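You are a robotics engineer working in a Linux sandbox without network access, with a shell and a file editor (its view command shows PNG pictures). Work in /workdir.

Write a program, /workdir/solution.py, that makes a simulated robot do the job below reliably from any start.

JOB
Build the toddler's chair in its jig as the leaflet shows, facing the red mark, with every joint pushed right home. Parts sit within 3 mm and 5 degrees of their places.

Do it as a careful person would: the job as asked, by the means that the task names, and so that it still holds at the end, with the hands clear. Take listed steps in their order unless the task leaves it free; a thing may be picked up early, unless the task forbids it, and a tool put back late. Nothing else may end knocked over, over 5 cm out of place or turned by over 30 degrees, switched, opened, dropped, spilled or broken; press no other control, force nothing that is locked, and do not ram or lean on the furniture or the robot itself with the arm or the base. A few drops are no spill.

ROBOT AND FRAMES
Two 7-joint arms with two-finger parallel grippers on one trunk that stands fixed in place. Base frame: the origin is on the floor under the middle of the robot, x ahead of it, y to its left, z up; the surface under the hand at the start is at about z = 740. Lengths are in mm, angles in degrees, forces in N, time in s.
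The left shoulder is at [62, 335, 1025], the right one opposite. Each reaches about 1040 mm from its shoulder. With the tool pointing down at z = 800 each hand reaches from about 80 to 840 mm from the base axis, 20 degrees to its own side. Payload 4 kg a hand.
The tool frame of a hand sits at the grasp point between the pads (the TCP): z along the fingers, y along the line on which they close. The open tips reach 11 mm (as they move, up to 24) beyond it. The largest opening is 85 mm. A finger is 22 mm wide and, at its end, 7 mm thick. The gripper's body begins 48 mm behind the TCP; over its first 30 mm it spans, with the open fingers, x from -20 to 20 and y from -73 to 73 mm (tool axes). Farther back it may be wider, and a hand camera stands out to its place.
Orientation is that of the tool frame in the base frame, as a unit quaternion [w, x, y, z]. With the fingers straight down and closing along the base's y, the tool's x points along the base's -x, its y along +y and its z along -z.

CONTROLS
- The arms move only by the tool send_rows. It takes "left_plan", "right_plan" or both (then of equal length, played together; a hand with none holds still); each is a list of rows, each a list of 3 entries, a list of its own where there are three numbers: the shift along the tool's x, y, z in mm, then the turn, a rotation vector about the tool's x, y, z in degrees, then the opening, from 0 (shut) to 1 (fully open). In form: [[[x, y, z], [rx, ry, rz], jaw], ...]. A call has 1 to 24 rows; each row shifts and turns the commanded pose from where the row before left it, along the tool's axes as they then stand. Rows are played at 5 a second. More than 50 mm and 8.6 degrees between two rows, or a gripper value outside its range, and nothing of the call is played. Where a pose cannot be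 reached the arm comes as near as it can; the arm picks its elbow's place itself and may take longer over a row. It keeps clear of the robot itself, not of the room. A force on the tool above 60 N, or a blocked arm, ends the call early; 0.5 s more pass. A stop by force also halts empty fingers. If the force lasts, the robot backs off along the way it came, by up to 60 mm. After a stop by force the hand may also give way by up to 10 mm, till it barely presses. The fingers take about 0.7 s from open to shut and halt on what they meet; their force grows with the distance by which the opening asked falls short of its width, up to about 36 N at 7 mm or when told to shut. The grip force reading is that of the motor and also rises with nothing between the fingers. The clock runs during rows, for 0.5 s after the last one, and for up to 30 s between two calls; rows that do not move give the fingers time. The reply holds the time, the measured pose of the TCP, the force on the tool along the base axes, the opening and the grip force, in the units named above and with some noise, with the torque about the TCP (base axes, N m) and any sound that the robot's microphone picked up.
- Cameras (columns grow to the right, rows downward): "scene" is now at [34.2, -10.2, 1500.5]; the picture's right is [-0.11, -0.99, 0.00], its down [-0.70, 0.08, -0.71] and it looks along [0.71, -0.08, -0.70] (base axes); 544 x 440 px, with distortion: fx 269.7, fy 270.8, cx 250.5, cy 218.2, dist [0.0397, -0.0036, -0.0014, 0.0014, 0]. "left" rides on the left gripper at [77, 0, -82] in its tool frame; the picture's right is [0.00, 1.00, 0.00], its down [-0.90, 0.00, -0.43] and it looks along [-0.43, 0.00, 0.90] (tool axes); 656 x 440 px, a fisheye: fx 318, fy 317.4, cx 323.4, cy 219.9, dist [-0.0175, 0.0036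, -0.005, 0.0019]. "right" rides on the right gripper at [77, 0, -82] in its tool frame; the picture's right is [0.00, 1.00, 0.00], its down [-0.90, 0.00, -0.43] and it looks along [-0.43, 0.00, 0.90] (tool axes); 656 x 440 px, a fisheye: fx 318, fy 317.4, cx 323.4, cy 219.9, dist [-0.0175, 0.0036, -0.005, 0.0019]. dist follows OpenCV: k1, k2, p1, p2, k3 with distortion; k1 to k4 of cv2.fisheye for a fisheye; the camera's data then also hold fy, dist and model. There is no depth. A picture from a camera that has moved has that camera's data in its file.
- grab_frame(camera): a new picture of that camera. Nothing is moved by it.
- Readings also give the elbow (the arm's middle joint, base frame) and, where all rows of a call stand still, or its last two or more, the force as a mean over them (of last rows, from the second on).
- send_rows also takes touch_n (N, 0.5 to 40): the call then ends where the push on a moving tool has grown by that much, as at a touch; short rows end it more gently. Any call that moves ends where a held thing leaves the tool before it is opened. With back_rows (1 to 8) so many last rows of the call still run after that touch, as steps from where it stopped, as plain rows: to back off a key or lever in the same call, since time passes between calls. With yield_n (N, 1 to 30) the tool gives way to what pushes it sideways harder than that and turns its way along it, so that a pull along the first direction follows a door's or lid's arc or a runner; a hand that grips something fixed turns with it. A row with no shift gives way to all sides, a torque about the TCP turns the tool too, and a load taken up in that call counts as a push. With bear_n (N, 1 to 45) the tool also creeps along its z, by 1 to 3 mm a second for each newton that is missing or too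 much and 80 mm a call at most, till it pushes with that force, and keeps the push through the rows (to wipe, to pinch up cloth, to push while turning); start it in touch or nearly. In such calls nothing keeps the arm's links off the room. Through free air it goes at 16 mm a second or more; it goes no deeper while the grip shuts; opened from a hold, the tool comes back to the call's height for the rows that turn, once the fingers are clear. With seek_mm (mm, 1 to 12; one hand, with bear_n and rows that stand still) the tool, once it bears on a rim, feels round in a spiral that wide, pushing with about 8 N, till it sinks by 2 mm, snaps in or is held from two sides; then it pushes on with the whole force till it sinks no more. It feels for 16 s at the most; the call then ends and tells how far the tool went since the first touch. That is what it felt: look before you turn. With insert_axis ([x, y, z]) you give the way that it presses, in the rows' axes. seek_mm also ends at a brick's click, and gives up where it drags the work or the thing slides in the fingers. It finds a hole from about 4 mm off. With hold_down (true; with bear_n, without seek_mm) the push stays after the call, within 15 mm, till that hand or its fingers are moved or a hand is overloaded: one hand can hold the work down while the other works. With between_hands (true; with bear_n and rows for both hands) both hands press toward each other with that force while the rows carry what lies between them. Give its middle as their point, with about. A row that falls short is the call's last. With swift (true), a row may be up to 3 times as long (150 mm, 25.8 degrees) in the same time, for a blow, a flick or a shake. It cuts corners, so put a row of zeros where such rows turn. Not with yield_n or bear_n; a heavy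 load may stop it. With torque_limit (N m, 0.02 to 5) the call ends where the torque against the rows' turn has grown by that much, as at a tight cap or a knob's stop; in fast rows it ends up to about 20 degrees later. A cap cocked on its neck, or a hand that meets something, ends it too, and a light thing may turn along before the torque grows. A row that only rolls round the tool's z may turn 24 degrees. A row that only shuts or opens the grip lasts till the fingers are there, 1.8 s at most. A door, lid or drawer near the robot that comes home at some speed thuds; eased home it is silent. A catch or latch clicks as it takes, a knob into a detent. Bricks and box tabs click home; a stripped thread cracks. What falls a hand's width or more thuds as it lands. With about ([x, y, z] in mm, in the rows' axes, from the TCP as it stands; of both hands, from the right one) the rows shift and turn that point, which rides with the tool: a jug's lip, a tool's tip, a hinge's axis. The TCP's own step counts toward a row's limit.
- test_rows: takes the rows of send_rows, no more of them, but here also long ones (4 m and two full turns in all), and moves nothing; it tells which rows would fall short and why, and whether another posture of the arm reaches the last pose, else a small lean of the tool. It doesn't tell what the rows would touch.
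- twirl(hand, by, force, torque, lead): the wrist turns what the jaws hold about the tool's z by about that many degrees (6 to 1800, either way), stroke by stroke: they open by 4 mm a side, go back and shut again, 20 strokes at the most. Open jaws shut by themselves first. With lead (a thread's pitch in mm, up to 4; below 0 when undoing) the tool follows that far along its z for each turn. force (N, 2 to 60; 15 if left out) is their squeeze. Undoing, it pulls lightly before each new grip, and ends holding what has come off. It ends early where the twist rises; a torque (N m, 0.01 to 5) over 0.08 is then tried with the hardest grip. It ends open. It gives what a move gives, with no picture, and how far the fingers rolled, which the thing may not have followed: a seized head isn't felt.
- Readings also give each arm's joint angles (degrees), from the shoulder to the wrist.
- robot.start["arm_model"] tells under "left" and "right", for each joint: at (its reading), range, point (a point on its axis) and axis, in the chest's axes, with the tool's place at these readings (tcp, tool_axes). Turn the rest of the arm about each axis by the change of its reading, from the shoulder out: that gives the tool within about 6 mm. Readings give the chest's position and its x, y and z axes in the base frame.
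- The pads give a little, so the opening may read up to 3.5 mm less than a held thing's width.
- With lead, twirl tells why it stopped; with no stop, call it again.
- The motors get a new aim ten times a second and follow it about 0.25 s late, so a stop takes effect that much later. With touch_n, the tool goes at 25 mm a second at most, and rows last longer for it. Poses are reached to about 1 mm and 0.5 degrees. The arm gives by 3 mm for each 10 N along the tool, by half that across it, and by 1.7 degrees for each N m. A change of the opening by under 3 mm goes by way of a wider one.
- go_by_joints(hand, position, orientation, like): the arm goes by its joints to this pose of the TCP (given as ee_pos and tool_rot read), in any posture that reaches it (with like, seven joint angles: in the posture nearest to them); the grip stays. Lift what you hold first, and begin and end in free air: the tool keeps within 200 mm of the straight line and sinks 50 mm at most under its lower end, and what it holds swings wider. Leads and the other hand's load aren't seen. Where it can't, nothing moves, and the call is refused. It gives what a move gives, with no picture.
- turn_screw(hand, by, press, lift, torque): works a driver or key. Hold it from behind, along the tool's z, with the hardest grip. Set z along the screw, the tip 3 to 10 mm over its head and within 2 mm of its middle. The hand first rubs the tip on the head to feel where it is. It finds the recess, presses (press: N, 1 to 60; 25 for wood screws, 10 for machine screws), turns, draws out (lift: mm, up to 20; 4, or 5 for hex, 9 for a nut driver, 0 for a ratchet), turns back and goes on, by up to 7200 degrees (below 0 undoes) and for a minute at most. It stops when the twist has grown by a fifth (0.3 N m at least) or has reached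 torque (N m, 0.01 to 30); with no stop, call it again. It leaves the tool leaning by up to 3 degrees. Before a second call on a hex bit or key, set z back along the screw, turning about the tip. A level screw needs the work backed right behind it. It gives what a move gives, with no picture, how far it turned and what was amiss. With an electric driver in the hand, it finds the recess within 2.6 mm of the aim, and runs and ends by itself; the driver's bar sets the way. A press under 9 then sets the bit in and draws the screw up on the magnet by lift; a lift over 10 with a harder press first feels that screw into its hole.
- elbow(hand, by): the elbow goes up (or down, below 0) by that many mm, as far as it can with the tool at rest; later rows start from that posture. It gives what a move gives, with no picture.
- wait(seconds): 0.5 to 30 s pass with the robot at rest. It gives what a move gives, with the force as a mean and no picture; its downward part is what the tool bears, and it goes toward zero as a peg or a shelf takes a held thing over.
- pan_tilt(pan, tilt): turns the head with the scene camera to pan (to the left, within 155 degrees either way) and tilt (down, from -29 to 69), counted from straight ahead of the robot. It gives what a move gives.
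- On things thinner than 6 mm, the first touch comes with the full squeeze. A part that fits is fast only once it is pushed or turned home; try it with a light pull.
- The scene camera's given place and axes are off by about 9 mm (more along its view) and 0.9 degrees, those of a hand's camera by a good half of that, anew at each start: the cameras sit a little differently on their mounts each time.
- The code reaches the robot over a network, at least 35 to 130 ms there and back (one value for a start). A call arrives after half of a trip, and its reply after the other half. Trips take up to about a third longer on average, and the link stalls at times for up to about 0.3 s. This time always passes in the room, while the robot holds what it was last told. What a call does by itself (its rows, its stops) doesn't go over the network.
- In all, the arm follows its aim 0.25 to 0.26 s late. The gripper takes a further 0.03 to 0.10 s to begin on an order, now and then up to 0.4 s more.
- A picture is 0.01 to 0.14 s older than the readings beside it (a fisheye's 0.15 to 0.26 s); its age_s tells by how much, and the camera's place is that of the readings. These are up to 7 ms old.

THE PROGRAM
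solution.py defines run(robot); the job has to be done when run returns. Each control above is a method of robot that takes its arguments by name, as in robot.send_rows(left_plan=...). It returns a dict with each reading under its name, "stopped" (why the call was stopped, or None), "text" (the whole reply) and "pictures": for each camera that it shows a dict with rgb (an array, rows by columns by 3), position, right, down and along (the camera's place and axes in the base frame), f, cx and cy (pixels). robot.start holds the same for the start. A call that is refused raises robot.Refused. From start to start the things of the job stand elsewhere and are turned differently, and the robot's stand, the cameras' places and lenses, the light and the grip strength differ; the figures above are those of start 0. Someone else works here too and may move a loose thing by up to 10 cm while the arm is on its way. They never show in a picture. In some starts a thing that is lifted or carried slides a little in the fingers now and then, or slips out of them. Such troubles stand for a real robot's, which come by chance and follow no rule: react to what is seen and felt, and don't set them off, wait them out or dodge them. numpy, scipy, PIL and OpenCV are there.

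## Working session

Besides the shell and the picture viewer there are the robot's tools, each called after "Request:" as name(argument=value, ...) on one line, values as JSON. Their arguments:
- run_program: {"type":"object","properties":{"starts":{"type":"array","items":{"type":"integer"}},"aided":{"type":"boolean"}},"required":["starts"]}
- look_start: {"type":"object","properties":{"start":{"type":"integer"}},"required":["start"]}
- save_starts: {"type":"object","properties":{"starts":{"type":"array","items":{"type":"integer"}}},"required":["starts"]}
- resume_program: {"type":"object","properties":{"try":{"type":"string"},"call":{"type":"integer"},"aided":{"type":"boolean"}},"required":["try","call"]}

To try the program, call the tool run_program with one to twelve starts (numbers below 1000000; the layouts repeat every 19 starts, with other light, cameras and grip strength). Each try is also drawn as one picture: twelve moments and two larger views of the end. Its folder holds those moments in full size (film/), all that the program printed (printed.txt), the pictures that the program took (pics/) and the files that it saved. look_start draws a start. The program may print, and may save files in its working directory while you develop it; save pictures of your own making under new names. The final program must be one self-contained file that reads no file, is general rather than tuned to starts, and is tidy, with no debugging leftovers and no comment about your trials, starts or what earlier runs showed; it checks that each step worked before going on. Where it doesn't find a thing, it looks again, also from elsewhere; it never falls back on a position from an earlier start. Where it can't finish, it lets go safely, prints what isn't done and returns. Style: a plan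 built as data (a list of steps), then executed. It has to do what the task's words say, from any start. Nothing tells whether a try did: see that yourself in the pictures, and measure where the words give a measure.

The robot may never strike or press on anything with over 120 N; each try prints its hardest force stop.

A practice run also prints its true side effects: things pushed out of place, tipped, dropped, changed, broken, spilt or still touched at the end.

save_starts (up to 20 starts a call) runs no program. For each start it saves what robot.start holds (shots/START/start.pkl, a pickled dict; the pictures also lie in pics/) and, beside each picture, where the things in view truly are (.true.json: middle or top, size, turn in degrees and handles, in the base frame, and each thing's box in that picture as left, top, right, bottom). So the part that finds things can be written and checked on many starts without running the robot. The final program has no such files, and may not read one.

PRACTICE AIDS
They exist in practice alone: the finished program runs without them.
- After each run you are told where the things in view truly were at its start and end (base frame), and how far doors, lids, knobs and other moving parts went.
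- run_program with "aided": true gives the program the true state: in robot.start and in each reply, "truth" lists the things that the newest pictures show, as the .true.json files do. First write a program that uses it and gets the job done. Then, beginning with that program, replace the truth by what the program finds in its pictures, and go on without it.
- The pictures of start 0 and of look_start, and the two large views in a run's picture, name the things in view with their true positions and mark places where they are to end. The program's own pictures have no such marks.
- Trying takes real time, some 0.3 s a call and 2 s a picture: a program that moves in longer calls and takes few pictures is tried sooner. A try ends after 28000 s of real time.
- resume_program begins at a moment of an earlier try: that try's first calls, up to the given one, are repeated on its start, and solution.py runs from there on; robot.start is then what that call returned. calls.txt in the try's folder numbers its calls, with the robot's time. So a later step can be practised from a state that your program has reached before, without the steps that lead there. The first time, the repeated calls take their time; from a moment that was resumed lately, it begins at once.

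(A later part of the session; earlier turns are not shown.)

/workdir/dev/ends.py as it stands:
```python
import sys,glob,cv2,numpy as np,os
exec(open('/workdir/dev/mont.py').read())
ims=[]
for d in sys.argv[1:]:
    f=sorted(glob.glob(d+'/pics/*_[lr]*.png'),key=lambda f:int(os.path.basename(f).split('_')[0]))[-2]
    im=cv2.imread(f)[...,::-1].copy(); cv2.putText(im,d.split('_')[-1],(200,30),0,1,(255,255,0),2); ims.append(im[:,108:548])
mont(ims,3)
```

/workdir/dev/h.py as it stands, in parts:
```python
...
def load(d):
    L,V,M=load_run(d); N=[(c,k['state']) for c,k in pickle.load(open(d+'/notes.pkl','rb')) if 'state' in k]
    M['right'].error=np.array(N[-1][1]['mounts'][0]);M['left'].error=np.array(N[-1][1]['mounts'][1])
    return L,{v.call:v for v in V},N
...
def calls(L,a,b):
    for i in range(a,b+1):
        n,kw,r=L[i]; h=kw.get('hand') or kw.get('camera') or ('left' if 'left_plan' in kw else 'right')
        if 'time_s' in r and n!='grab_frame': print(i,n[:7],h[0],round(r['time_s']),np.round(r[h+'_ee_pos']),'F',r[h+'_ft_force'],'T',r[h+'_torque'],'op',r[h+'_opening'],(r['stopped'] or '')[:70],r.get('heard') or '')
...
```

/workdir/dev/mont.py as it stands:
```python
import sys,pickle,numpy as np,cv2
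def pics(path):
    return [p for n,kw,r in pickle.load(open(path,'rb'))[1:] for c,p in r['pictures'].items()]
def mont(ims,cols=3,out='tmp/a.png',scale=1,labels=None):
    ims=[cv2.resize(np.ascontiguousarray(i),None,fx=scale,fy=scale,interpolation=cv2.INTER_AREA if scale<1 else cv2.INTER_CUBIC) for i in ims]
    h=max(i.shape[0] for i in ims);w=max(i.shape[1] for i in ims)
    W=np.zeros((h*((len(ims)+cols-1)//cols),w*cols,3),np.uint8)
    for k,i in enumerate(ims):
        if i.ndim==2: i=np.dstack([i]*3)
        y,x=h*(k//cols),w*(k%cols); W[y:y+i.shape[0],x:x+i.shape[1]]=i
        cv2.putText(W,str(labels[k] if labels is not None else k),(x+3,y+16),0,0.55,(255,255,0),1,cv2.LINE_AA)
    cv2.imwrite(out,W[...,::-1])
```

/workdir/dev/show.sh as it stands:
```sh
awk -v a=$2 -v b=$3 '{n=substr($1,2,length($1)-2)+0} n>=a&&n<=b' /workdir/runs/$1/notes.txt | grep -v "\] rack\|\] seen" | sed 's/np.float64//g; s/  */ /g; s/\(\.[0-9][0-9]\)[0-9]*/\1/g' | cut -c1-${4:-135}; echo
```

Request:
run_program(starts=[76,77,80,90], aided=true)

```text
start 76: the program ran to its end; ended at 1610 s after 803 calls; force stops 0; side effects: none; picture: runs/038_start76/film.png
truly, at the start (base frame, mm): slotted leg middle [433.0, -222.0, 805.0], turned -44.0 degrees; slotted leg middle [459.0, -314.0, 805.0], turned 180.0 degrees; slotted leg middle [461.0, -416.0, 805.0], turned -139.0 degrees; slotted leg middle [581.0, -570.0, 805.0], turned -89.0 degrees; plain rail middle [521.0, -288.0, 757.0], turned 91.0 degrees; plain rail middle [575.0, -325.0, 757.0], turned -93.0 degrees; pinned rail middle [856.0, -79.0, 765.0], turned 13.0 degrees; pinned rail middle [634.0, -318.0, 765.0], turned -100.0 degrees; seat board middle [454.0, 283.0, 748.0], turned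 -87.0 degrees; seat board middle [539.0, 269.0, 748.0], turned -90.0 degrees; seat board middle [623.0, 260.0, 748.0], turned -88.0 degrees; seat board middle [727.0, 226.0, 748.0], turned -90.0 degrees; square peg middle [595.0, -482.0, 793.0], turned -83.0 degrees; square peg middle [650.0, -476.0, 793.0], turned -83.0 degrees; grooved post middle [724.0, -466.0, 844.0], turned -83.0 degrees; grooved post middle [789.0, -458.0, 844.0], turned 97.0 degrees
truly, at the end (base frame, mm): slotted leg middle [485.0, 50.0, 823.0], turned -90.0 degrees; slotted leg middle [675.0, -140.0, 823.0], turned 90.0 degrees; slotted leg middle [675.0, 50.0, 823.0], turned 180.0 degrees; slotted leg middle [485.0, -140.0, 823.0], turned 0.0 degrees; plain rail middle [485.0, -45.0, 871.0], turned -90.0 degrees; pinned rail middle [580.0, -140.0, 879.0], turned 0.0 degrees; pinned rail middle [580.0, 50.0, 879.0], turned 0.0 degrees; seat board middle [675.0, -45.0, 896.0], turned -90.0 degrees; seat board middle [549.0, -45.0, 896.0], turned -90.0 degrees; seat board middle [612.0, -45.0, 896.0], turned -90.0 degrees; seat board middle [485.0, -45.0, 896.0], turned -90.0 degrees; square peg middle [485.0, 50.0, 881.0], turned 0.0 degrees; square peg middle [486.0, -140.0, 881.0], turned -1.0 degrees; grooved post middle [675.0, 51.0, 956.0], turned -90.0 degrees; grooved post middle [675.0, -139.0, 956.0], turned 90.0 degrees; ladder slat middle [675.0, -44.0, 941.0], turned -90.0 degrees
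[338] TROUBLE back board: the board does not sit right 
[537] TROUBLE right post: the parts do not lie as they were last seen 
[540] TROUBLE right post: the parts do not lie as they were last seen 
The chair is built.

start 77: the program ran to its end; ended at 1993 s after 965 calls; force stops 0; side effects: none; picture: runs/038_start77/film.png
truly, at the start (base frame, mm): slotted leg middle [411.0, -134.0, 805.0], turned -178.0 degrees; slotted leg middle [431.0, -271.0, 805.0], turned -76.0 degrees; slotted leg middle [543.0, -526.0, 805.0], turned 62.0 degrees; slotted leg middle [632.0, -267.0, 805.0], turned 6.0 degrees; plain rail middle [524.0, -274.0, 757.0], turned -91.0 degrees; plain rail middle [575.0, -246.0, 757.0], turned -95.0 degrees; pinned rail middle [432.0, -481.0, 765.0], turned 123.0 degrees; pinned rail middle [774.0, -27.0, 765.0], turned 75.0 degrees; seat board middle [470.0, 318.0, 748.0], turned -90.0 degrees; seat board middle [552.0, 284.0, 748.0], turned -92.0 degrees; seat board middle [643.0, 326.0, 748.0], turned -91.0 degrees; seat board middle [727.0, 354.0, 748.0], turned 86.0 degrees; square peg middle [564.0, -445.0, 793.0], turned -87.0 degrees; square peg middle [618.0, -442.0, 793.0], turned -87.0 degrees; grooved post middle [693.0, -439.0, 844.0], turned -87.0 degrees; grooved post middle [758.0, -436.0, 844.0], turned 93.0 degrees
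truly, at the end (base frame, mm): slotted leg middle [675.0, 100.0, 823.0], turned 180.0 degrees; slotted leg middle [485.0, 100.0, 823.0], turned -90.0 degrees; slotted leg middle [485.0, -90.0, 823.0], turned 0.0 degrees; slotted leg middle [675.0, -90.0, 823.0], turned 90.0 degrees; plain rail middle [485.0, 5.0, 871.0], turned -90.0 degrees; pinned rail middle [580.0, 100.0, 879.0], turned 180.0 degrees; pinned rail middle [580.0, -90.0, 879.0], turned 0.0 degrees; seat board middle [612.0, 5.0, 896.0], turned -90.0 degrees; seat board middle [549.0, 5.0, 896.0], turned -90.0 degrees; seat board middle [675.0, 5.0, 896.0], turned -90.0 degrees; seat board middle [485.0, 5.0, 896.0], turned 90.0 degrees; square peg middle [485.0, 100.0, 881.0], turned 1.0 degrees; square peg middle [485.0, -90.0, 881.0], turned 0.0 degrees; grooved post middle [675.0, 100.0, 956.0], turned -90.0 degrees; grooved post middle [675.0, -90.0, 956.0], turned 90.0 degrees; ladder slat middle [675.0, 5.0, 941.0], turned -90.0 degrees
[59] TROUBLE back left leg: the leg slipped out of the fingers 
[300] TROUBLE rear middle board: the board slipped out of the fingers 
[375] TROUBLE back board: the board slipped out of the fingers 
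[417] TROUBLE back board: the board is not where it was put 
[473] TROUBLE back board: the board does not sit right 
[615] TROUBLE right peg: the peg slipped out of the fingers 
The chair is built.

start 80: the program ran to its end; ended at 2484 s after 1155 calls; force stops 0; side effects: none; picture: runs/038_start80/film.png
truly, at the start (base frame, mm): slotted leg middle [472.0, -213.0, 805.0], turned -150.0 degrees; slotted leg middle [442.0, -323.0, 805.0], turned -137.0 degrees; slotted leg middle [658.0, -539.0, 805.0], turned -168.0 degrees; slotted leg middle [455.0, -491.0, 805.0], turned 134.0 degrees; plain rail middle [376.0, -263.0, 757.0], turned 80.0 degrees; plain rail middle [564.0, -292.0, 757.0], turned 98.0 degrees; pinned rail middle [735.0, 13.0, 765.0], turned 111.0 degrees; pinned rail middle [654.0, -278.0, 765.0], turned -95.0 degrees; seat board middle [384.0, 297.0, 748.0], turned -91.0 degrees; seat board middle [467.0, 308.0, 748.0], turned -90.0 degrees; seat board middle [580.0, 352.0, 748.0], turned 85.0 degrees; seat board middle [676.0, 336.0, 748.0], turned -92.0 degrees; square peg middle [539.0, -451.0, 793.0], turned -87.0 degrees; square peg middle [594.0, -448.0, 793.0], turned -87.0 degrees; grooved post middle [669.0, -444.0, 844.0], turned -87.0 degrees; grooved post middle [734.0, -441.0, 844.0], turned 93.0 degrees
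truly, at the end (base frame, mm): slotted leg middle [625.0, 100.0, 823.0], turned -180.0 degrees; slotted leg middle [435.0, 100.0, 823.0], turned -91.0 degrees; slotted leg middle [435.0, -90.0, 823.0], turned 0.0 degrees; slotted leg middle [625.0, -90.0, 823.0], turned 90.0 degrees; plain rail middle [435.0, 5.0, 871.0], turned 90.0 degrees; pinned rail middle [531.0, -90.0, 879.0], turned 180.0 degrees; pinned rail middle [530.0, 100.0, 879.0], turned 0.0 degrees; seat board middle [435.0, 5.0, 896.0], turned -90.0 degrees; seat board middle [625.0, 5.0, 896.0], turned -90.0 degrees; seat board middle [562.0, 4.0, 896.0], turned 90.0 degrees; seat board middle [499.0, 5.0, 896.0], turned -90.0 degrees; square peg middle [435.0, 100.0, 881.0], turned 1.0 degrees; square peg middle [435.0, -90.0, 881.0], turned 0.0 degrees; grooved post middle [625.0, -90.0, 956.0], turned 90.0 degrees; grooved post middle [625.0, 100.0, 956.0], turned -90.0 degrees; ladder slat middle [625.0, 5.0, 941.0], turned -90.0 degrees
[227] TROUBLE front rail: the fingers did not get hold of the plain rail 
[428] TROUBLE back board: the board does not sit right 
[478] TROUBLE back board: the board does not sit right 
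[893] TROUBLE left post: the post slipped out of the fingers thud
The chair is built.

start 90: the program ran to its end; ended at 2244 s after 1013 calls; force stops 0; side effects: none; picture: runs/038_start90/film.png
truly, at the start (base frame, mm): slotted leg middle [508.0, -199.0, 805.0], turned 96.0 degrees; slotted leg middle [605.0, -539.0, 805.0], turned -156.0 degrees; slotted leg middle [518.0, -536.0, 805.0], turned -94.0 degrees; slotted leg middle [503.0, -334.0, 805.0], turned 138.0 degrees; plain rail middle [573.0, -278.0, 757.0], turned -84.0 degrees; plain rail middle [655.0, -233.0, 757.0], turned -89.0 degrees; pinned rail middle [837.0, -66.0, 765.0], turned -85.0 degrees; pinned rail middle [711.0, -275.0, 765.0], turned -77.0 degrees; seat board middle [501.0, 379.0, 748.0], turned -91.0 degrees; seat board middle [593.0, 354.0, 748.0], turned -87.0 degrees; seat board middle [686.0, 305.0, 748.0], turned -97.0 degrees; seat board middle [782.0, 315.0, 748.0], turned -89.0 degrees; square peg middle [552.0, -424.0, 793.0], turned -86.0 degrees; square peg middle [607.0, -420.0, 793.0], turned -86.0 degrees; grooved post middle [681.0, -415.0, 844.0], turned -86.0 degrees; grooved post middle [746.0, -410.0, 844.0], turned 94.0 degrees
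truly, at the end (base frame, mm): slotted leg middle [725.0, 100.0, 823.0], turned -180.0 degrees; slotted leg middle [535.0, -90.0, 823.0], turned 0.0 degrees; slotted leg middle [535.0, 100.0, 823.0], turned -90.0 degrees; slotted leg middle [725.0, -90.0, 823.0], turned 90.0 degrees; plain rail middle [535.0, 5.0, 871.0], turned 90.0 degrees; pinned rail middle [630.0, -90.0, 879.0], turned 180.0 degrees; pinned rail middle [631.0, 100.0, 879.0], turned 0.0 degrees; seat board middle [726.0, -8.0, 896.0], turned -87.0 degrees; seat board middle [599.0, 5.0, 896.0], turned -90.0 degrees; seat board middle [662.0, 5.0, 896.0], turned -90.0 degrees; seat board middle [782.0, 315.0, 748.0], turned -89.0 degrees; square peg middle [552.0, -424.0, 793.0], turned -86.0 degrees; square peg middle [607.0, -420.0, 793.0], turned -86.0 degrees; grooved post middle [681.0, -415.0, 844.0], turned -86.0 degrees; grooved post middle [746.0, -410.0, 844.0], turned 94.0 degrees; ladder slat middle [786.0, -268.0, 767.0], turned -95.0 degrees
[165] TROUBLE back rail: the plain rail slipped out of the fingers thud
[166] TROUBLE back rail: stopped (right hand): the held thing left the tool; the commanded pose is now the measured one 
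[189] TROUBLE back rail: the plain rail slipped out of the fingers 
[384] TROUBLE rear middle board: the board slipped out of the fingers 
[494] TROUBLE back board: the board does not sit right 
Not done: back board, front board, left peg, right peg, left post, right post, lowest slat, middle slat, highest slat, top rail, putting the rack back, looking the chair over.
```

```bash
cd /workdir; sh dev/show.sh 038_start90 465 620 | head -60; tail -qn1 runs/038*/notes.txt; python dev/ends.py runs/038*
```

```text
[471] LENGTHWISE board -33.0 36.40 8.78
[471] placed [ -0.1 -34.4 0.3 0.3 -0.1 1.3] [0.66, 0.7] true [ 0.4 -34.1 0.7] tilt 0
[474] LENGTHWISE board -33.0 55.02 6.14
[474] placed [ -0. -34.4 0.5 0.1 -0.2 1.3] [0.59, 0.6] true [ 0.4 -34.1 0.7] tilt 0
[478] LENGTHWISE board -32.25 72.10 3.01
[478] placed [ -0. -34.1 0.4 0. -0.2 1.3] [0.58, 0.58] true [ 0.4 -34.1 0.7] tilt 0
[481] pushed 10 [ 0.5 -0.7 -0.1]
[487] LENGTHWISE board -32.25 39.93 8.93
[487] placed [ -0.1 -34.7 0.2 0.3 -0. 1.2] [0.66, 0.71] true [ 0.4 -34.1 0.7] tilt 0
[490] LENGTHWISE board -33.0 61.10 5.30
[490] placed [ 0. -34.4 0.6 0. -0.3 1.3] [0.58, 0.6] true [ 0.4 -34.1 0.7] tilt 0
[494] LENGTHWISE board -32.25 75.40 3.13
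[494] placed [ -0. -34.3 0.4 0. -0.2 1.3] [0.57, 0.58] true [ 0.4 -34.1 0.7] tilt 0
[494] TROUBLE back board: the board does not sit right 
[494] == drag [724.6 -29.2 895.8] l s25/25 r0,0[ 0. 34.3 0. ]
[507] == search board [724.7 5. 895.8]
[521] FOUND board [725.7 -20.9 895.4] [ 1. -25.8 -0.4] lean 0 [0.62, 1261.8] true [ 0.3 -0.1 0.6] tilt 0
[521] == drag [725.7 -20.9 895.4] r s25/25 r0,0[-1.1 26. 0. ]
[533] == search board [724.8 5.4 895.4]
[547] FOUND board [725.7 -22. 895.2] [ 0.9 -27.4 -0.2] lean 180 [0.7, 1188.43] true [ 0.3 -0. 0.8] tilt 0
[547] == drag [725.7 -22. 895.2] r s25/25 r0,0[-1.1 27.1 0. ]
[560] == search board [724.5 5.1 895.2]
[574] FOUND board [725.6 -23.4 895.3] [ 1.1 -28.5 0.1] lean 180 [0.7, 1191.07] true [ 0.4 -0.6 0.7] tilt 0
[574] == drag [725.6 -23.4 895.3] l s25/25 r0,0[-1. 28.4 0. ]
[586] == search board [724.6 5.1 895.3]
[600] FOUND board [725.6 -22.4 895.3] [ 1. -27.5 0. ] lean 0 [0.71, 1229.53] true [ 0.4 -0.6 0.7] tilt 0
[600] == drag [725.6 -22.4 895.3] r s25/25 r0,0[-1. 27.5 0. ]
[613] == search board [724.8 4.8 895.3]

real 1506 {'go_by_joints': 469, 'wait': 70, 'grab_frame': 145, 'send_rows': 655} cpu 139 MB 632
real 1742 {'go_by_joints': 592, 'wait': 90, 'grab_frame': 183, 'send_rows': 642} cpu 208 MB 578
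real 2233 {'go_by_joints': 773, 'wait': 102, 'grab_frame': 207, 'send_rows': 773} cpu 335 MB 599
real 1988 {'go_by_joints': 707, 'wait': 94, 'grab_frame': 200, 'send_rows': 556} cpu 405 MB 632
```

View /workdir/tmp/a.png

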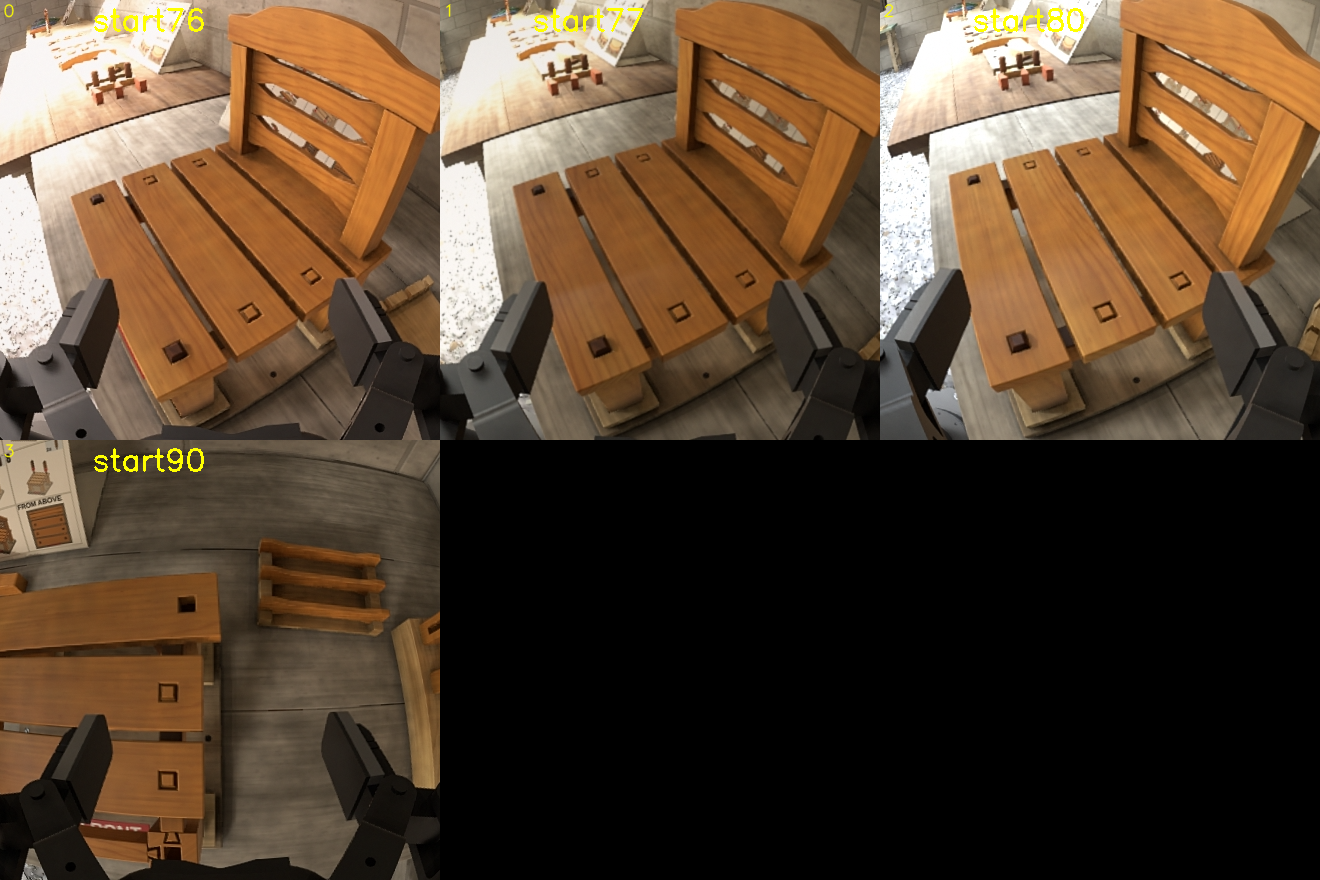

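```bash
cd /workdir && export OMP_NUM_THREADS=1 && grep -h "misplaced\|== drag\|FOUND board\|rack rack\|aside" runs/038_start7[67]/notes.txt runs/038_start80/notes.txt | sed 's/  */ /g' | cut -c1-150; python - <<'E'
exec(open('dev/h.py').read())
L=pickle.load(open('runs/038_start90/log.pkl','rb')); calls(L,495,507); calls(L,522,533); print(L[505][2]['text'][:900]); print(L[505][1])
L=pickle.load(open('runs/038_start76/log.pkl','rb')); calls(L,339,352)
E
```

```text
[309] misplaced by [ -2.4 -35. 0. ] 0.2919627330749539
[338] == drag [674.5 -78.7 896.1] r s10/10 r0,0[ 0.4 34.2 0. ]
[366] rack rack [ 0.3 0. 0. 0. -0. 0. ] [0.73, 2026.54] 770 748
[366] FOUND board [675.6 -57.2 896. ] [ 1. -12.6 -0.1] lean 0 [0.77, 1122.62] true [0.4 0.2 0. ] tilt 0
[383] misplaced by [-2.9 5. 0. ] -0.9119576715043181
[422] aside [-1.4 4.7 0. ]
[449] aside [-4.9 4.8 0. ]
[455] aside [-4.9 4.8 0. ]
[461] aside [-4.9 4.8 0. ]
[467] aside [-4.9 4.8 0. ]
[473] aside [-4.9 4.8 0. ]
[486] aside [-4.7 0.8 0. ]
[521] aside [ -0.6 -12.8 0. ]
[553] aside [ 2.1 -12.7 0. ]
[559] aside [ 2.1 -12.7 0. ]
[565] aside [ 2.1 -12.7 0. ]
[571] aside [ 2.1 -12.7 0. ]
[577] aside [ 2.1 -12.7 0. ]
[590] aside [ 2.6 -4.8 0. ]
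[596] aside [ 2.6 -4.8 0. ]
[602] aside [ 2.6 -4.8 0. ]
[608] aside [ 2.6 -4.8 0. ]
[614] aside [ 2.6 -4.8 0. ]
[627] aside [2.4 0.6 0. ]
[672] == drag [ 796. -270.9 752. ] r s10/10 r0,0[-39.6 -5.3 -0. ]
[678] rack rack [-1. -0.3 0. 0. -0. -0.3] [0.75, 738.54] 298 81
[692] rack rack [ 6.6 -2.1 0. 0. 0. -4.2] [0.75, 741.35] 299 -135
[776] == drag [ 762. -278.6 752. ] r s25/25 r0,0[33.8 7.7 -0. ]
[780] rack rack [ 2.6 -0.1 0. -0. -0. -0.3] [0.76, 434.2] 180 -6
[794] rack rack [-3.1 1. 0. -0. -0. -3.3] [0.77, 439.96] 183 -79
[73] rack rack [-0.1 -0.1 0. 0. 0. -0.1] [0.62, 1634.16] 437 437
[314] rack rack [-0. -0.1 -0. 0. 0. 0.1] [0.57, 621.34] 139 138
[314] FOUND board [648.9 327.4 748. ] [ 8.2 -0.3 -0.4] lean 0 [0.75, 908.74] true [ 0.1 -0.4 -0. ] tilt 0
[389] rack rack [-0.3 0.2 0. 0. 0. -0.1] [0.56, 600.18] 124 121
[389] FOUND board [725.5 355.7 748. ] [-3.8 0.9 -0.1] lean 0 [0.75, 980.09] true [ 0.5 -0.7 -0. ] tilt 0
[403] misplaced by [ 7.7 -11. 0. ] -0.7849322232434965
[430] rack rack [0.5 0. 0. 0. 0. 0.1] [0.68, 1953.92] 653 605
[430] FOUND board [685.1 -5.9 895.3] [ 10.5 -11. -0.1] lean 0 [0.71, 1251.54] true [-0.1 -0.1 0.7] tilt 0
[443] misplaced by [ 0.9 18. 0. ] -0.740375130163359
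[473] == drag [673.7 24.1 895.6] l s10/10 r0,0[ 0.9 -19. 0. ]
[500] rack rack [-0. -0.1 0. 0. 0. 0. ] [0.71, 1953.25] 704 700
[500] FOUND board [673.8 17.9 895.7] [-0.7 12.9 0.1] lean 0 [0.7, 1205.8] true [0.2 0.1 0.3] tilt 0
[500] == drag [673.8 17.9 895.7] r s10/10 r0,0[ 0.8 -12.8 0. ]
[526] rack rack [0. 0.1 0. 0. 0. 0. ] [0.71, 1957.38] 704 703
[526] FOUND board [674.1 17.8 895.3] [-0.6 13.2 -0.4] lean 0 [0.69, 1158.06] true [-0.1 0.2 0.7] tilt 0
[542] misplaced by [ 2.2 -9. 0. ] 1.1027984602521022
[593] aside [ 0.9 -9.1 0. ]
[629] rack rack [ 0.2 -0. 0. 0. 0. -0. ] [0.69, 2078.71] 701 699
[642] aside [ 3.5 -9.1 -0. ]
[648] aside [ 3.5 -9.1 -0. ]
[654] aside [ 3.5 -9.1 -0. ]
[660] aside [ 3.5 -9.1 -0. ]
[666] aside [ 3.5 -9.1 -0. ]
[679] aside [ 3.9 0.4 -0. ]
[713] aside [ 1.6 12.6 0. ]
[739] aside [-2.6 12.7 0. ]
[744] aside [-2.6 12.7 0. ]
[749] aside [-2.6 12.7 0. ]
[755] aside [-2.6 12.7 0. ]
[760] aside [-2.6 12.7 0. ]
[772] aside [-2.9 0.4 0. ]
[813] == drag [ 812. -291.3 752. ] r s10/10 r0,0[-59.9 -3.2 0. ]
[819] rack rack [-0.4 -0.6 -0. 0. -0. -0.1] [0.76, 810.35] 329 238
[834] rack rack [ 5.2 -2.6 -0. 0. -0. -4.2] [0.73, 817.23] 307 -174
[863] == drag [ 756.8 -297.7 752. ] r s10/10 r0,0[-40. 0.9 0. ]
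[869] rack rack [-0.3 0.3 0. -0. 0. 0. ] [0.67, 588.2] 186 167
[883] rack rack [ 5. -1.2 -0. -0. 0. -2.4] [0.7, 609.25] 211 -130
[936] == drag [ 721.5 -297.8 752. ] r s25/25 r0,0[90.2 6.3 -0. ]
[940] rack rack [ 0.1 -0.1 0. 0. -0. 0. ] [0.73, 437.89] 165 161
[956] rack rack [-3.6 -4.5 -0. 0. -0. 3.6] [0.71, 430.31] 156 -52
[253] rack rack [ 0. 0.1 -0. -0. 0. -0.1] [0.69, 257.91] 87 87
[397] misplaced by [ 1.1 -55. 0. ] 0.5357100013535154
[448] misplaced by [ 1.4 -35. 0. ] 0.8991485297825341
[478] == drag [627.5 -29.5 896. ] r s10/10 r0,0[-2.7 35.3 0. ]
[505] rack rack [ 0.2 -0. -0. 0. -0. 0.2] [0.66, 1923.19] 600 581
[505] FOUND board [627.7 -22. 895.1] [ 2.7 -27.3 -0.9] lean 0 [0.73, 1311.04] true [ 0.3 -1. 0.9] tilt 0
[505] == drag [627.7 -22. 895.1] l s10/10 r0,0[-2.9 27.8 0. ]
[532] rack rack [ 0. 0. -0. 0. -0. -0.] [0.67, 1919.06] 610 609
[532] FOUND board [627.5 -21.5 894.9] [ 3.4 -27.1 -0.2] lean 180 [0.72, 1279.9] true [ 0.5 -0.5 1.1] tilt 0
[532] == drag [627.5 -21.5 894.9] r s10/10 r0,0[-2.8 27.3 0. ]
[558] rack rack [-0.1 0.1 -0. 0. -0. 0. ] [0.66, 1923.65] 591 588
[558] FOUND board [627.8 -23.1 895.1] [ 3.2 -28.6 0.1] lean 0 [0.71, 1314.59] true [ 0.2 -0.9 0.9] tilt 0
[558] == drag [627.8 -23.1 895.1] r s10/10 r0,0[-3. 28.9 0. ]
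[584] rack rack [-0. -0.2 -0. 0. -0. 0. ] [0.66, 1923.24] 595 590
[584] FOUND board [628.4 -22.6 895. ] [ 4.2 -28. -0. ] lean 0 [0.71, 1274.55] true [-0.4 -0.4 1. ] tilt 0
[584] == drag [628.4 -22.6 895. ] l s10/10 r0,0[-3.7 28.4 0. ]
[611] rack rack [-0. 0. -0. 0. -0. 0.] [0.67, 1918.98] 611 612
[611] FOUND board [627.8 -22.8 895. ] [ 3.6 -28.3 0. ] lean 0 [0.74, 1308.46] true [ 0.2 -0.2 1. ] tilt 0
[611] == drag [627.8 -22.8 895. ] r s10/10 r0,0[-3.1 28.5 0. ]
[637] rack rack [-0.5 0.3 -0. 0. 0. 0. ] [0.59, 1892.8] 455 413
[637] FOUND board [627.3 -22.4 895.2] [ 2.6 -28.4 0.2] lean 0 [0.7, 1275.16] true [ 0.7 -0.6 0.8] tilt 0
[637] == drag [627.3 -22.4 895.2] r s10/10 r0,0[-2.5 28.2 0. ]
[664] rack rack [ 0.6 -0.3 -0. -0. -0. -0.1] [0.65, 1922.99] 573 508
[664] FOUND board [627.8 -23.7 895.2] [ 3.2 -29.1 0. ] lean 180 [0.69, 1317.88] true [ 0.2 -0.3 0.8] tilt 0
[664] == drag [627.8 -23.7 895.2] r s10/10 r0,0[-3.1 29.5 0. ]
[690] rack rack [ 0.1 0.2 -0. 0. -0. 0. ] [0.66, 1920.63] 599 591
[690] FOUND board [628. -19.4 895.2] [ 3.2 -24.9 -0.1] lean 180 [0.72, 1301.61] true [ 0. -0.6 0.8] tilt 0
[690] == drag [628. -19.4 895.2] r s10/10 r0,0[-3.2 25.2 0. ]
[716] rack rack [-0.2 -0.2 -0. -0. -0. -0. ] [0.68, 1923.44] 644 629
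[716] FOUND board [625.9 2.4 895.1] [ 1.5 -3.1 -0.1] lean 180 [0.7, 1286.2] true [ 0.1 -0.4 0.9] tilt 0
[732] misplaced by [ -2.9 -11. 0. ] 0.5857717438927201
[778] aside [-6.3 -7.1 0. ]
[783] aside [-6.3 -7.1 0. ]
[788] aside [-6.3 -7.1 0. ]
[793] aside [-6.3 -7.1 0. ]
[798] aside [-6.3 -7.1 0. ]
[810] aside [ -5.8 -10.8 0. ]
[836] aside [ 3.4 -10.6 0. ]
[841] aside [ 3.4 -10.6 0. ]
[846] aside [ 3.4 -10.6 0. ]
[851] aside [ 3.4 -10.6 0. ]
[856] aside [ 3.4 -10.6 0. ]
[868] aside [1.8 0.2 0. ]
[911] rack rack [-0.3 0.3 -0. 0. 0. 0.1] [0.64, 1571.94] 462 444
[927] aside [ 1.1 -3.4 0. ]
[957] aside [ 1.2 -3.4 0. ]
[962] aside [ 1.2 -3.4 0. ]
[1002] == drag [ 800.6 -241.3 752. ] r s10/10 r0,0[-39.8 -3.9 -0. ]
[1006] rack rack [-0.6 -1.2 -0. -0. -0. -0.3] [0.71, 835.06] 302 99
[1020] rack rack [ 6.2 -3.8 -0. -0. -0. -4.6] [0.75, 805.99] 321 -172
[1049] == drag [ 766.4 -250.2 752. ] r s10/10 r0,0[-40. -0.6 -0. ]
[1053] rack rack [-0. -0.2 -0. -0. 0. -0. ] [0.72, 644.76] 237 233
[1067] rack rack [ 5.2 1.8 -0. -0. 0. 1.5] [0.75, 603.67] 240 -131
[1117] == drag [ 731.6 -249.2 752. ] r s25/25 r0,0[69.1 7.5 0. ]
[1121] rack rack [-0.1 -0. -0. 0. -0. -0. ] [0.76, 449.85] 186 183
[1136] rack rack [ 5.1 -16. 0. -0. 0. 19.2] [0.38, 485.65] 12 -83
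[1139] rack rack [ 2.8 -16.5 -0. 0. -0. 20.9] [0.76, 854.41] 348 -182
495 go_by_j l 1069 [724. -29. 986.] F [0.4, -0.7, 0.4] T [0.04, 0.01, 0.04] op 85.2  
496 wait r 1070 [ 300. -330. 1103.] F [0.5, 0.3, -0.5] T [0.02, 0.0, -0.01] op 85.0  
498 send_ro l 1072 [724. -29. 987.] F [-0.1, -0.9, -0.1] T [0.0, 0.0, 0.0] op 0.1  
499 go_by_j l 1073 [724. -30. 946.] F [-0.4, 0.4, 0.5] T [0.01, 0.03, 0.01] op 0.1  
500 send_ro l 1074 [724. -29. 934.] F [-0.6, 0.5, 0.1] T [0.02, -0.01, 0.0] op 0.1  
501 send_ro l 1076 [724. -29. 930.] F [-1.5, 1.2, 5.9] T [0.01, 0.02, 0.01] op 0.1  
502 send_ro l 1077 [724. -29. 930.] F [-0.5, 0.7, 6.4] T [0.05, 0.06, 0.03] op 0.1  
503 send_ro l 1078 [725. -29. 930.] F [-1.7, 1.3, 6.4] T [0.05, 0.08, -0.01] op 0.1  
504 send_ro l 1079 [724. -29. 930.] F [0.2, -0.5, 2.5] T [-0.01, 0.02, 0.0] op 0.1  
505 send_ro l 1081 [724. -16. 931.] F [1.0, -3.5, 5.5] T [-0.06, -0.04, 0.0] op 0.1  
506 send_ro l 1082 [724.   0. 932.] F [-0.6, -3.2, 7.0] T [-0.11, 0.03, 0.03] op 0.1  
507 send_ro l 1084 [723.   5. 956.] F [0.4, 0.1, -0.8] T [-0.02, 0.02, -0.01] op 0.1  
522 go_by_j r 1124 [717. -20. 983.] F [0.1, -0.6, 0.1] T [-0.02, 0.03, 0.0] op 85.0  
523 wait r 1126 [717. -20. 984.] F [-0.3, 0.4, 0.0] T [0.03, -0.01, -0.01] op 85.0  
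525 send_ro r 1128 [717. -20. 984.] F [-0.8, 0.0, 0.2] T [0.0, -0.01, 0.01] op 0.0  
526 go_by_j r 1129 [716. -20. 943.] F [-0.4, -0.2, -0.2] T [0.01, 0.0, -0.01] op 0.0  
527 send_ro r 1130 [722. -20. 932.] F [0.0, 0.4, -0.1] T [-0.01, -0.03, -0.05] op 0.0  
528 send_ro r 1131 [722. -20. 927.] F [-2.6, -1.2, 6.8] T [-0.08, 0.02, 0.0] op 0.0  
529 send_ro r 1132 [722. -20. 927.] F [-0.9, -1.0, 6.4] T [-0.05, 0.03, 0.0] op 0.0  
530 send_ro r 1134 [723. -20. 927.] F [-0.8, -1.9, 6.1] T [-0.08, 0.0, 0.05] op 0.0  
531 send_ro r 1135 [722. -20. 927.] F [0.3, 0.0, 2.7] T [-0.02, 0.0, 0.07] op 0.0  
532 send_ro r 1137 [722.   3. 928.] F [-0.2, -3.3, 6.4] T [-0.01, -0.01, -0.05] op 0.0  
533 send_ro r 1139 [721.   6. 953.] F [0.5, 0.3, 0.5] T [0.01, 0.0, 0.04] op 0.0  
time_s: 1080.8
left_ee_pos: [724.4, -16.3, 930.8]
left_tool_rot: [0.001, 0.975, 0.013, 0.22]
left_ft_force: [1.0, -3.5, 5.5]
left_torque: [-0.06, -0.04, 0.0]
left_opening: 0.1
left_gripper_force: 19.0
left_joint angles: [33.1, 51.6, 0.2, 52.4, 16.4, 55.5, -41.3]
left_elbow: [335.9, 153.5, 1285.8]
right_ee_pos: [299.9, -330.2, 1102.9]
right_tool_rot: [0.0, 0.962, -0.273, -0.001]
right_ft_force: [1.0, -0.5, -0.4]
right_torque: [-0.03, -0.03, -0.02]
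right_opening: 85.0
right_gripper_force: 0.1
right_joint angles: [0.6, -10.0, 0.7, 104.8, 0.1, 85.2, -31.6]
right_elbow: [-12.8, -336.9, 1439.3]
left joints allow a turn about the tool's z of: [230.0, -160.0]
chest position: [-0.0, -0.1, 1024.8]
chest axes: [[1.0, 0.0, 0.0001], [0.0, 1.0, 0.0001], [-0.0001, -0.0001, 1.0]]
head pan, tilt: [-3.3, 47.5]
{'left_plan': [[[0.113071362677221, -4.283575134349468, 0.05272604254372125], [0.0, 0.0, 0.0], 0.0], [[0.113071362677221, -4.283575134349468, 0.05272604254372125], [0.0, 0.0, 0.0], 0.0], [[0.113071362677221, -4.283575134349468, 0.05272604254372125], [0.0, 0.0, 0.0], 0.0], [[0.113071362677221, -4.283575134349468, 0.05272604254372125], [0.0, 0.0, 0.0], 0.0]], 'bear_n': 7.0, 'insert_axis': [-0.42261826153876797, 5.077496657496533e-11, 0.9063077871308121]}
339 go_by_j l 700 [ 285.  412. 1102.] F [-0.7, -0.9, -0.3] T [0.01, -0.01, -0.01] op 85.0  
340 go_by_j r 703 [681. -75. 986.] F [0.4, 0.0, -0.5] T [0.03, -0.03, 0.01] op 85.1  
341 wait r 704 [681. -76. 986.] F [0.7, -0.2, -0.2] T [0.0, 0.0, 0.0] op 85.1  
343 send_ro r 706 [681. -76. 986.] F [0.1, 0.6, -1.0] T [-0.01, 0.0, 0.01] op 0.0  
344 go_by_j r 707 [681. -76. 946.] F [-0.1, -0.6, 0.0] T [0.03, 0.0, 0.01] op 0.0  
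345 send_ro r 708 [681. -76. 934.] F [-0.7, 0.6, 0.1] T [0.01, 0.0, 0.02] op 0.0  
346 send_ro r 710 [682. -76. 929.] F [-2.3, -1.5, 6.3] T [-0.01, 0.09, -0.01] op 0.0  
347 send_ro r 711 [682. -76. 929.] F [-2.0, -0.7, 5.6] T [-0.02, 0.1, -0.01] op 0.0  
348 send_ro r 712 [682. -76. 929.] F [-1.1, -0.1, 6.3] T [-0.03, 0.05, 0.02] op 0.0  
349 send_ro r 714 [682. -76. 929.] F [0.4, 1.2, 1.4] T [-0.02, -0.03, -0.02] op 0.0  
350 send_ro r 715 [682. -59. 929.] F [-0.8, 0.4, 6.1] T [-0.03, 0.06, -0.03] op 0.0  
351 send_ro r 717 [683. -46. 929.] F [-0.5, -3.4, 8.6] T [-0.13, 0.09, 0.03] op 0.0  
352 send_ro r 718 [683. -42. 954.] F [0.4, 0.3, 0.7] T [0.04, -0.03, 0.01] op 0.0  
```

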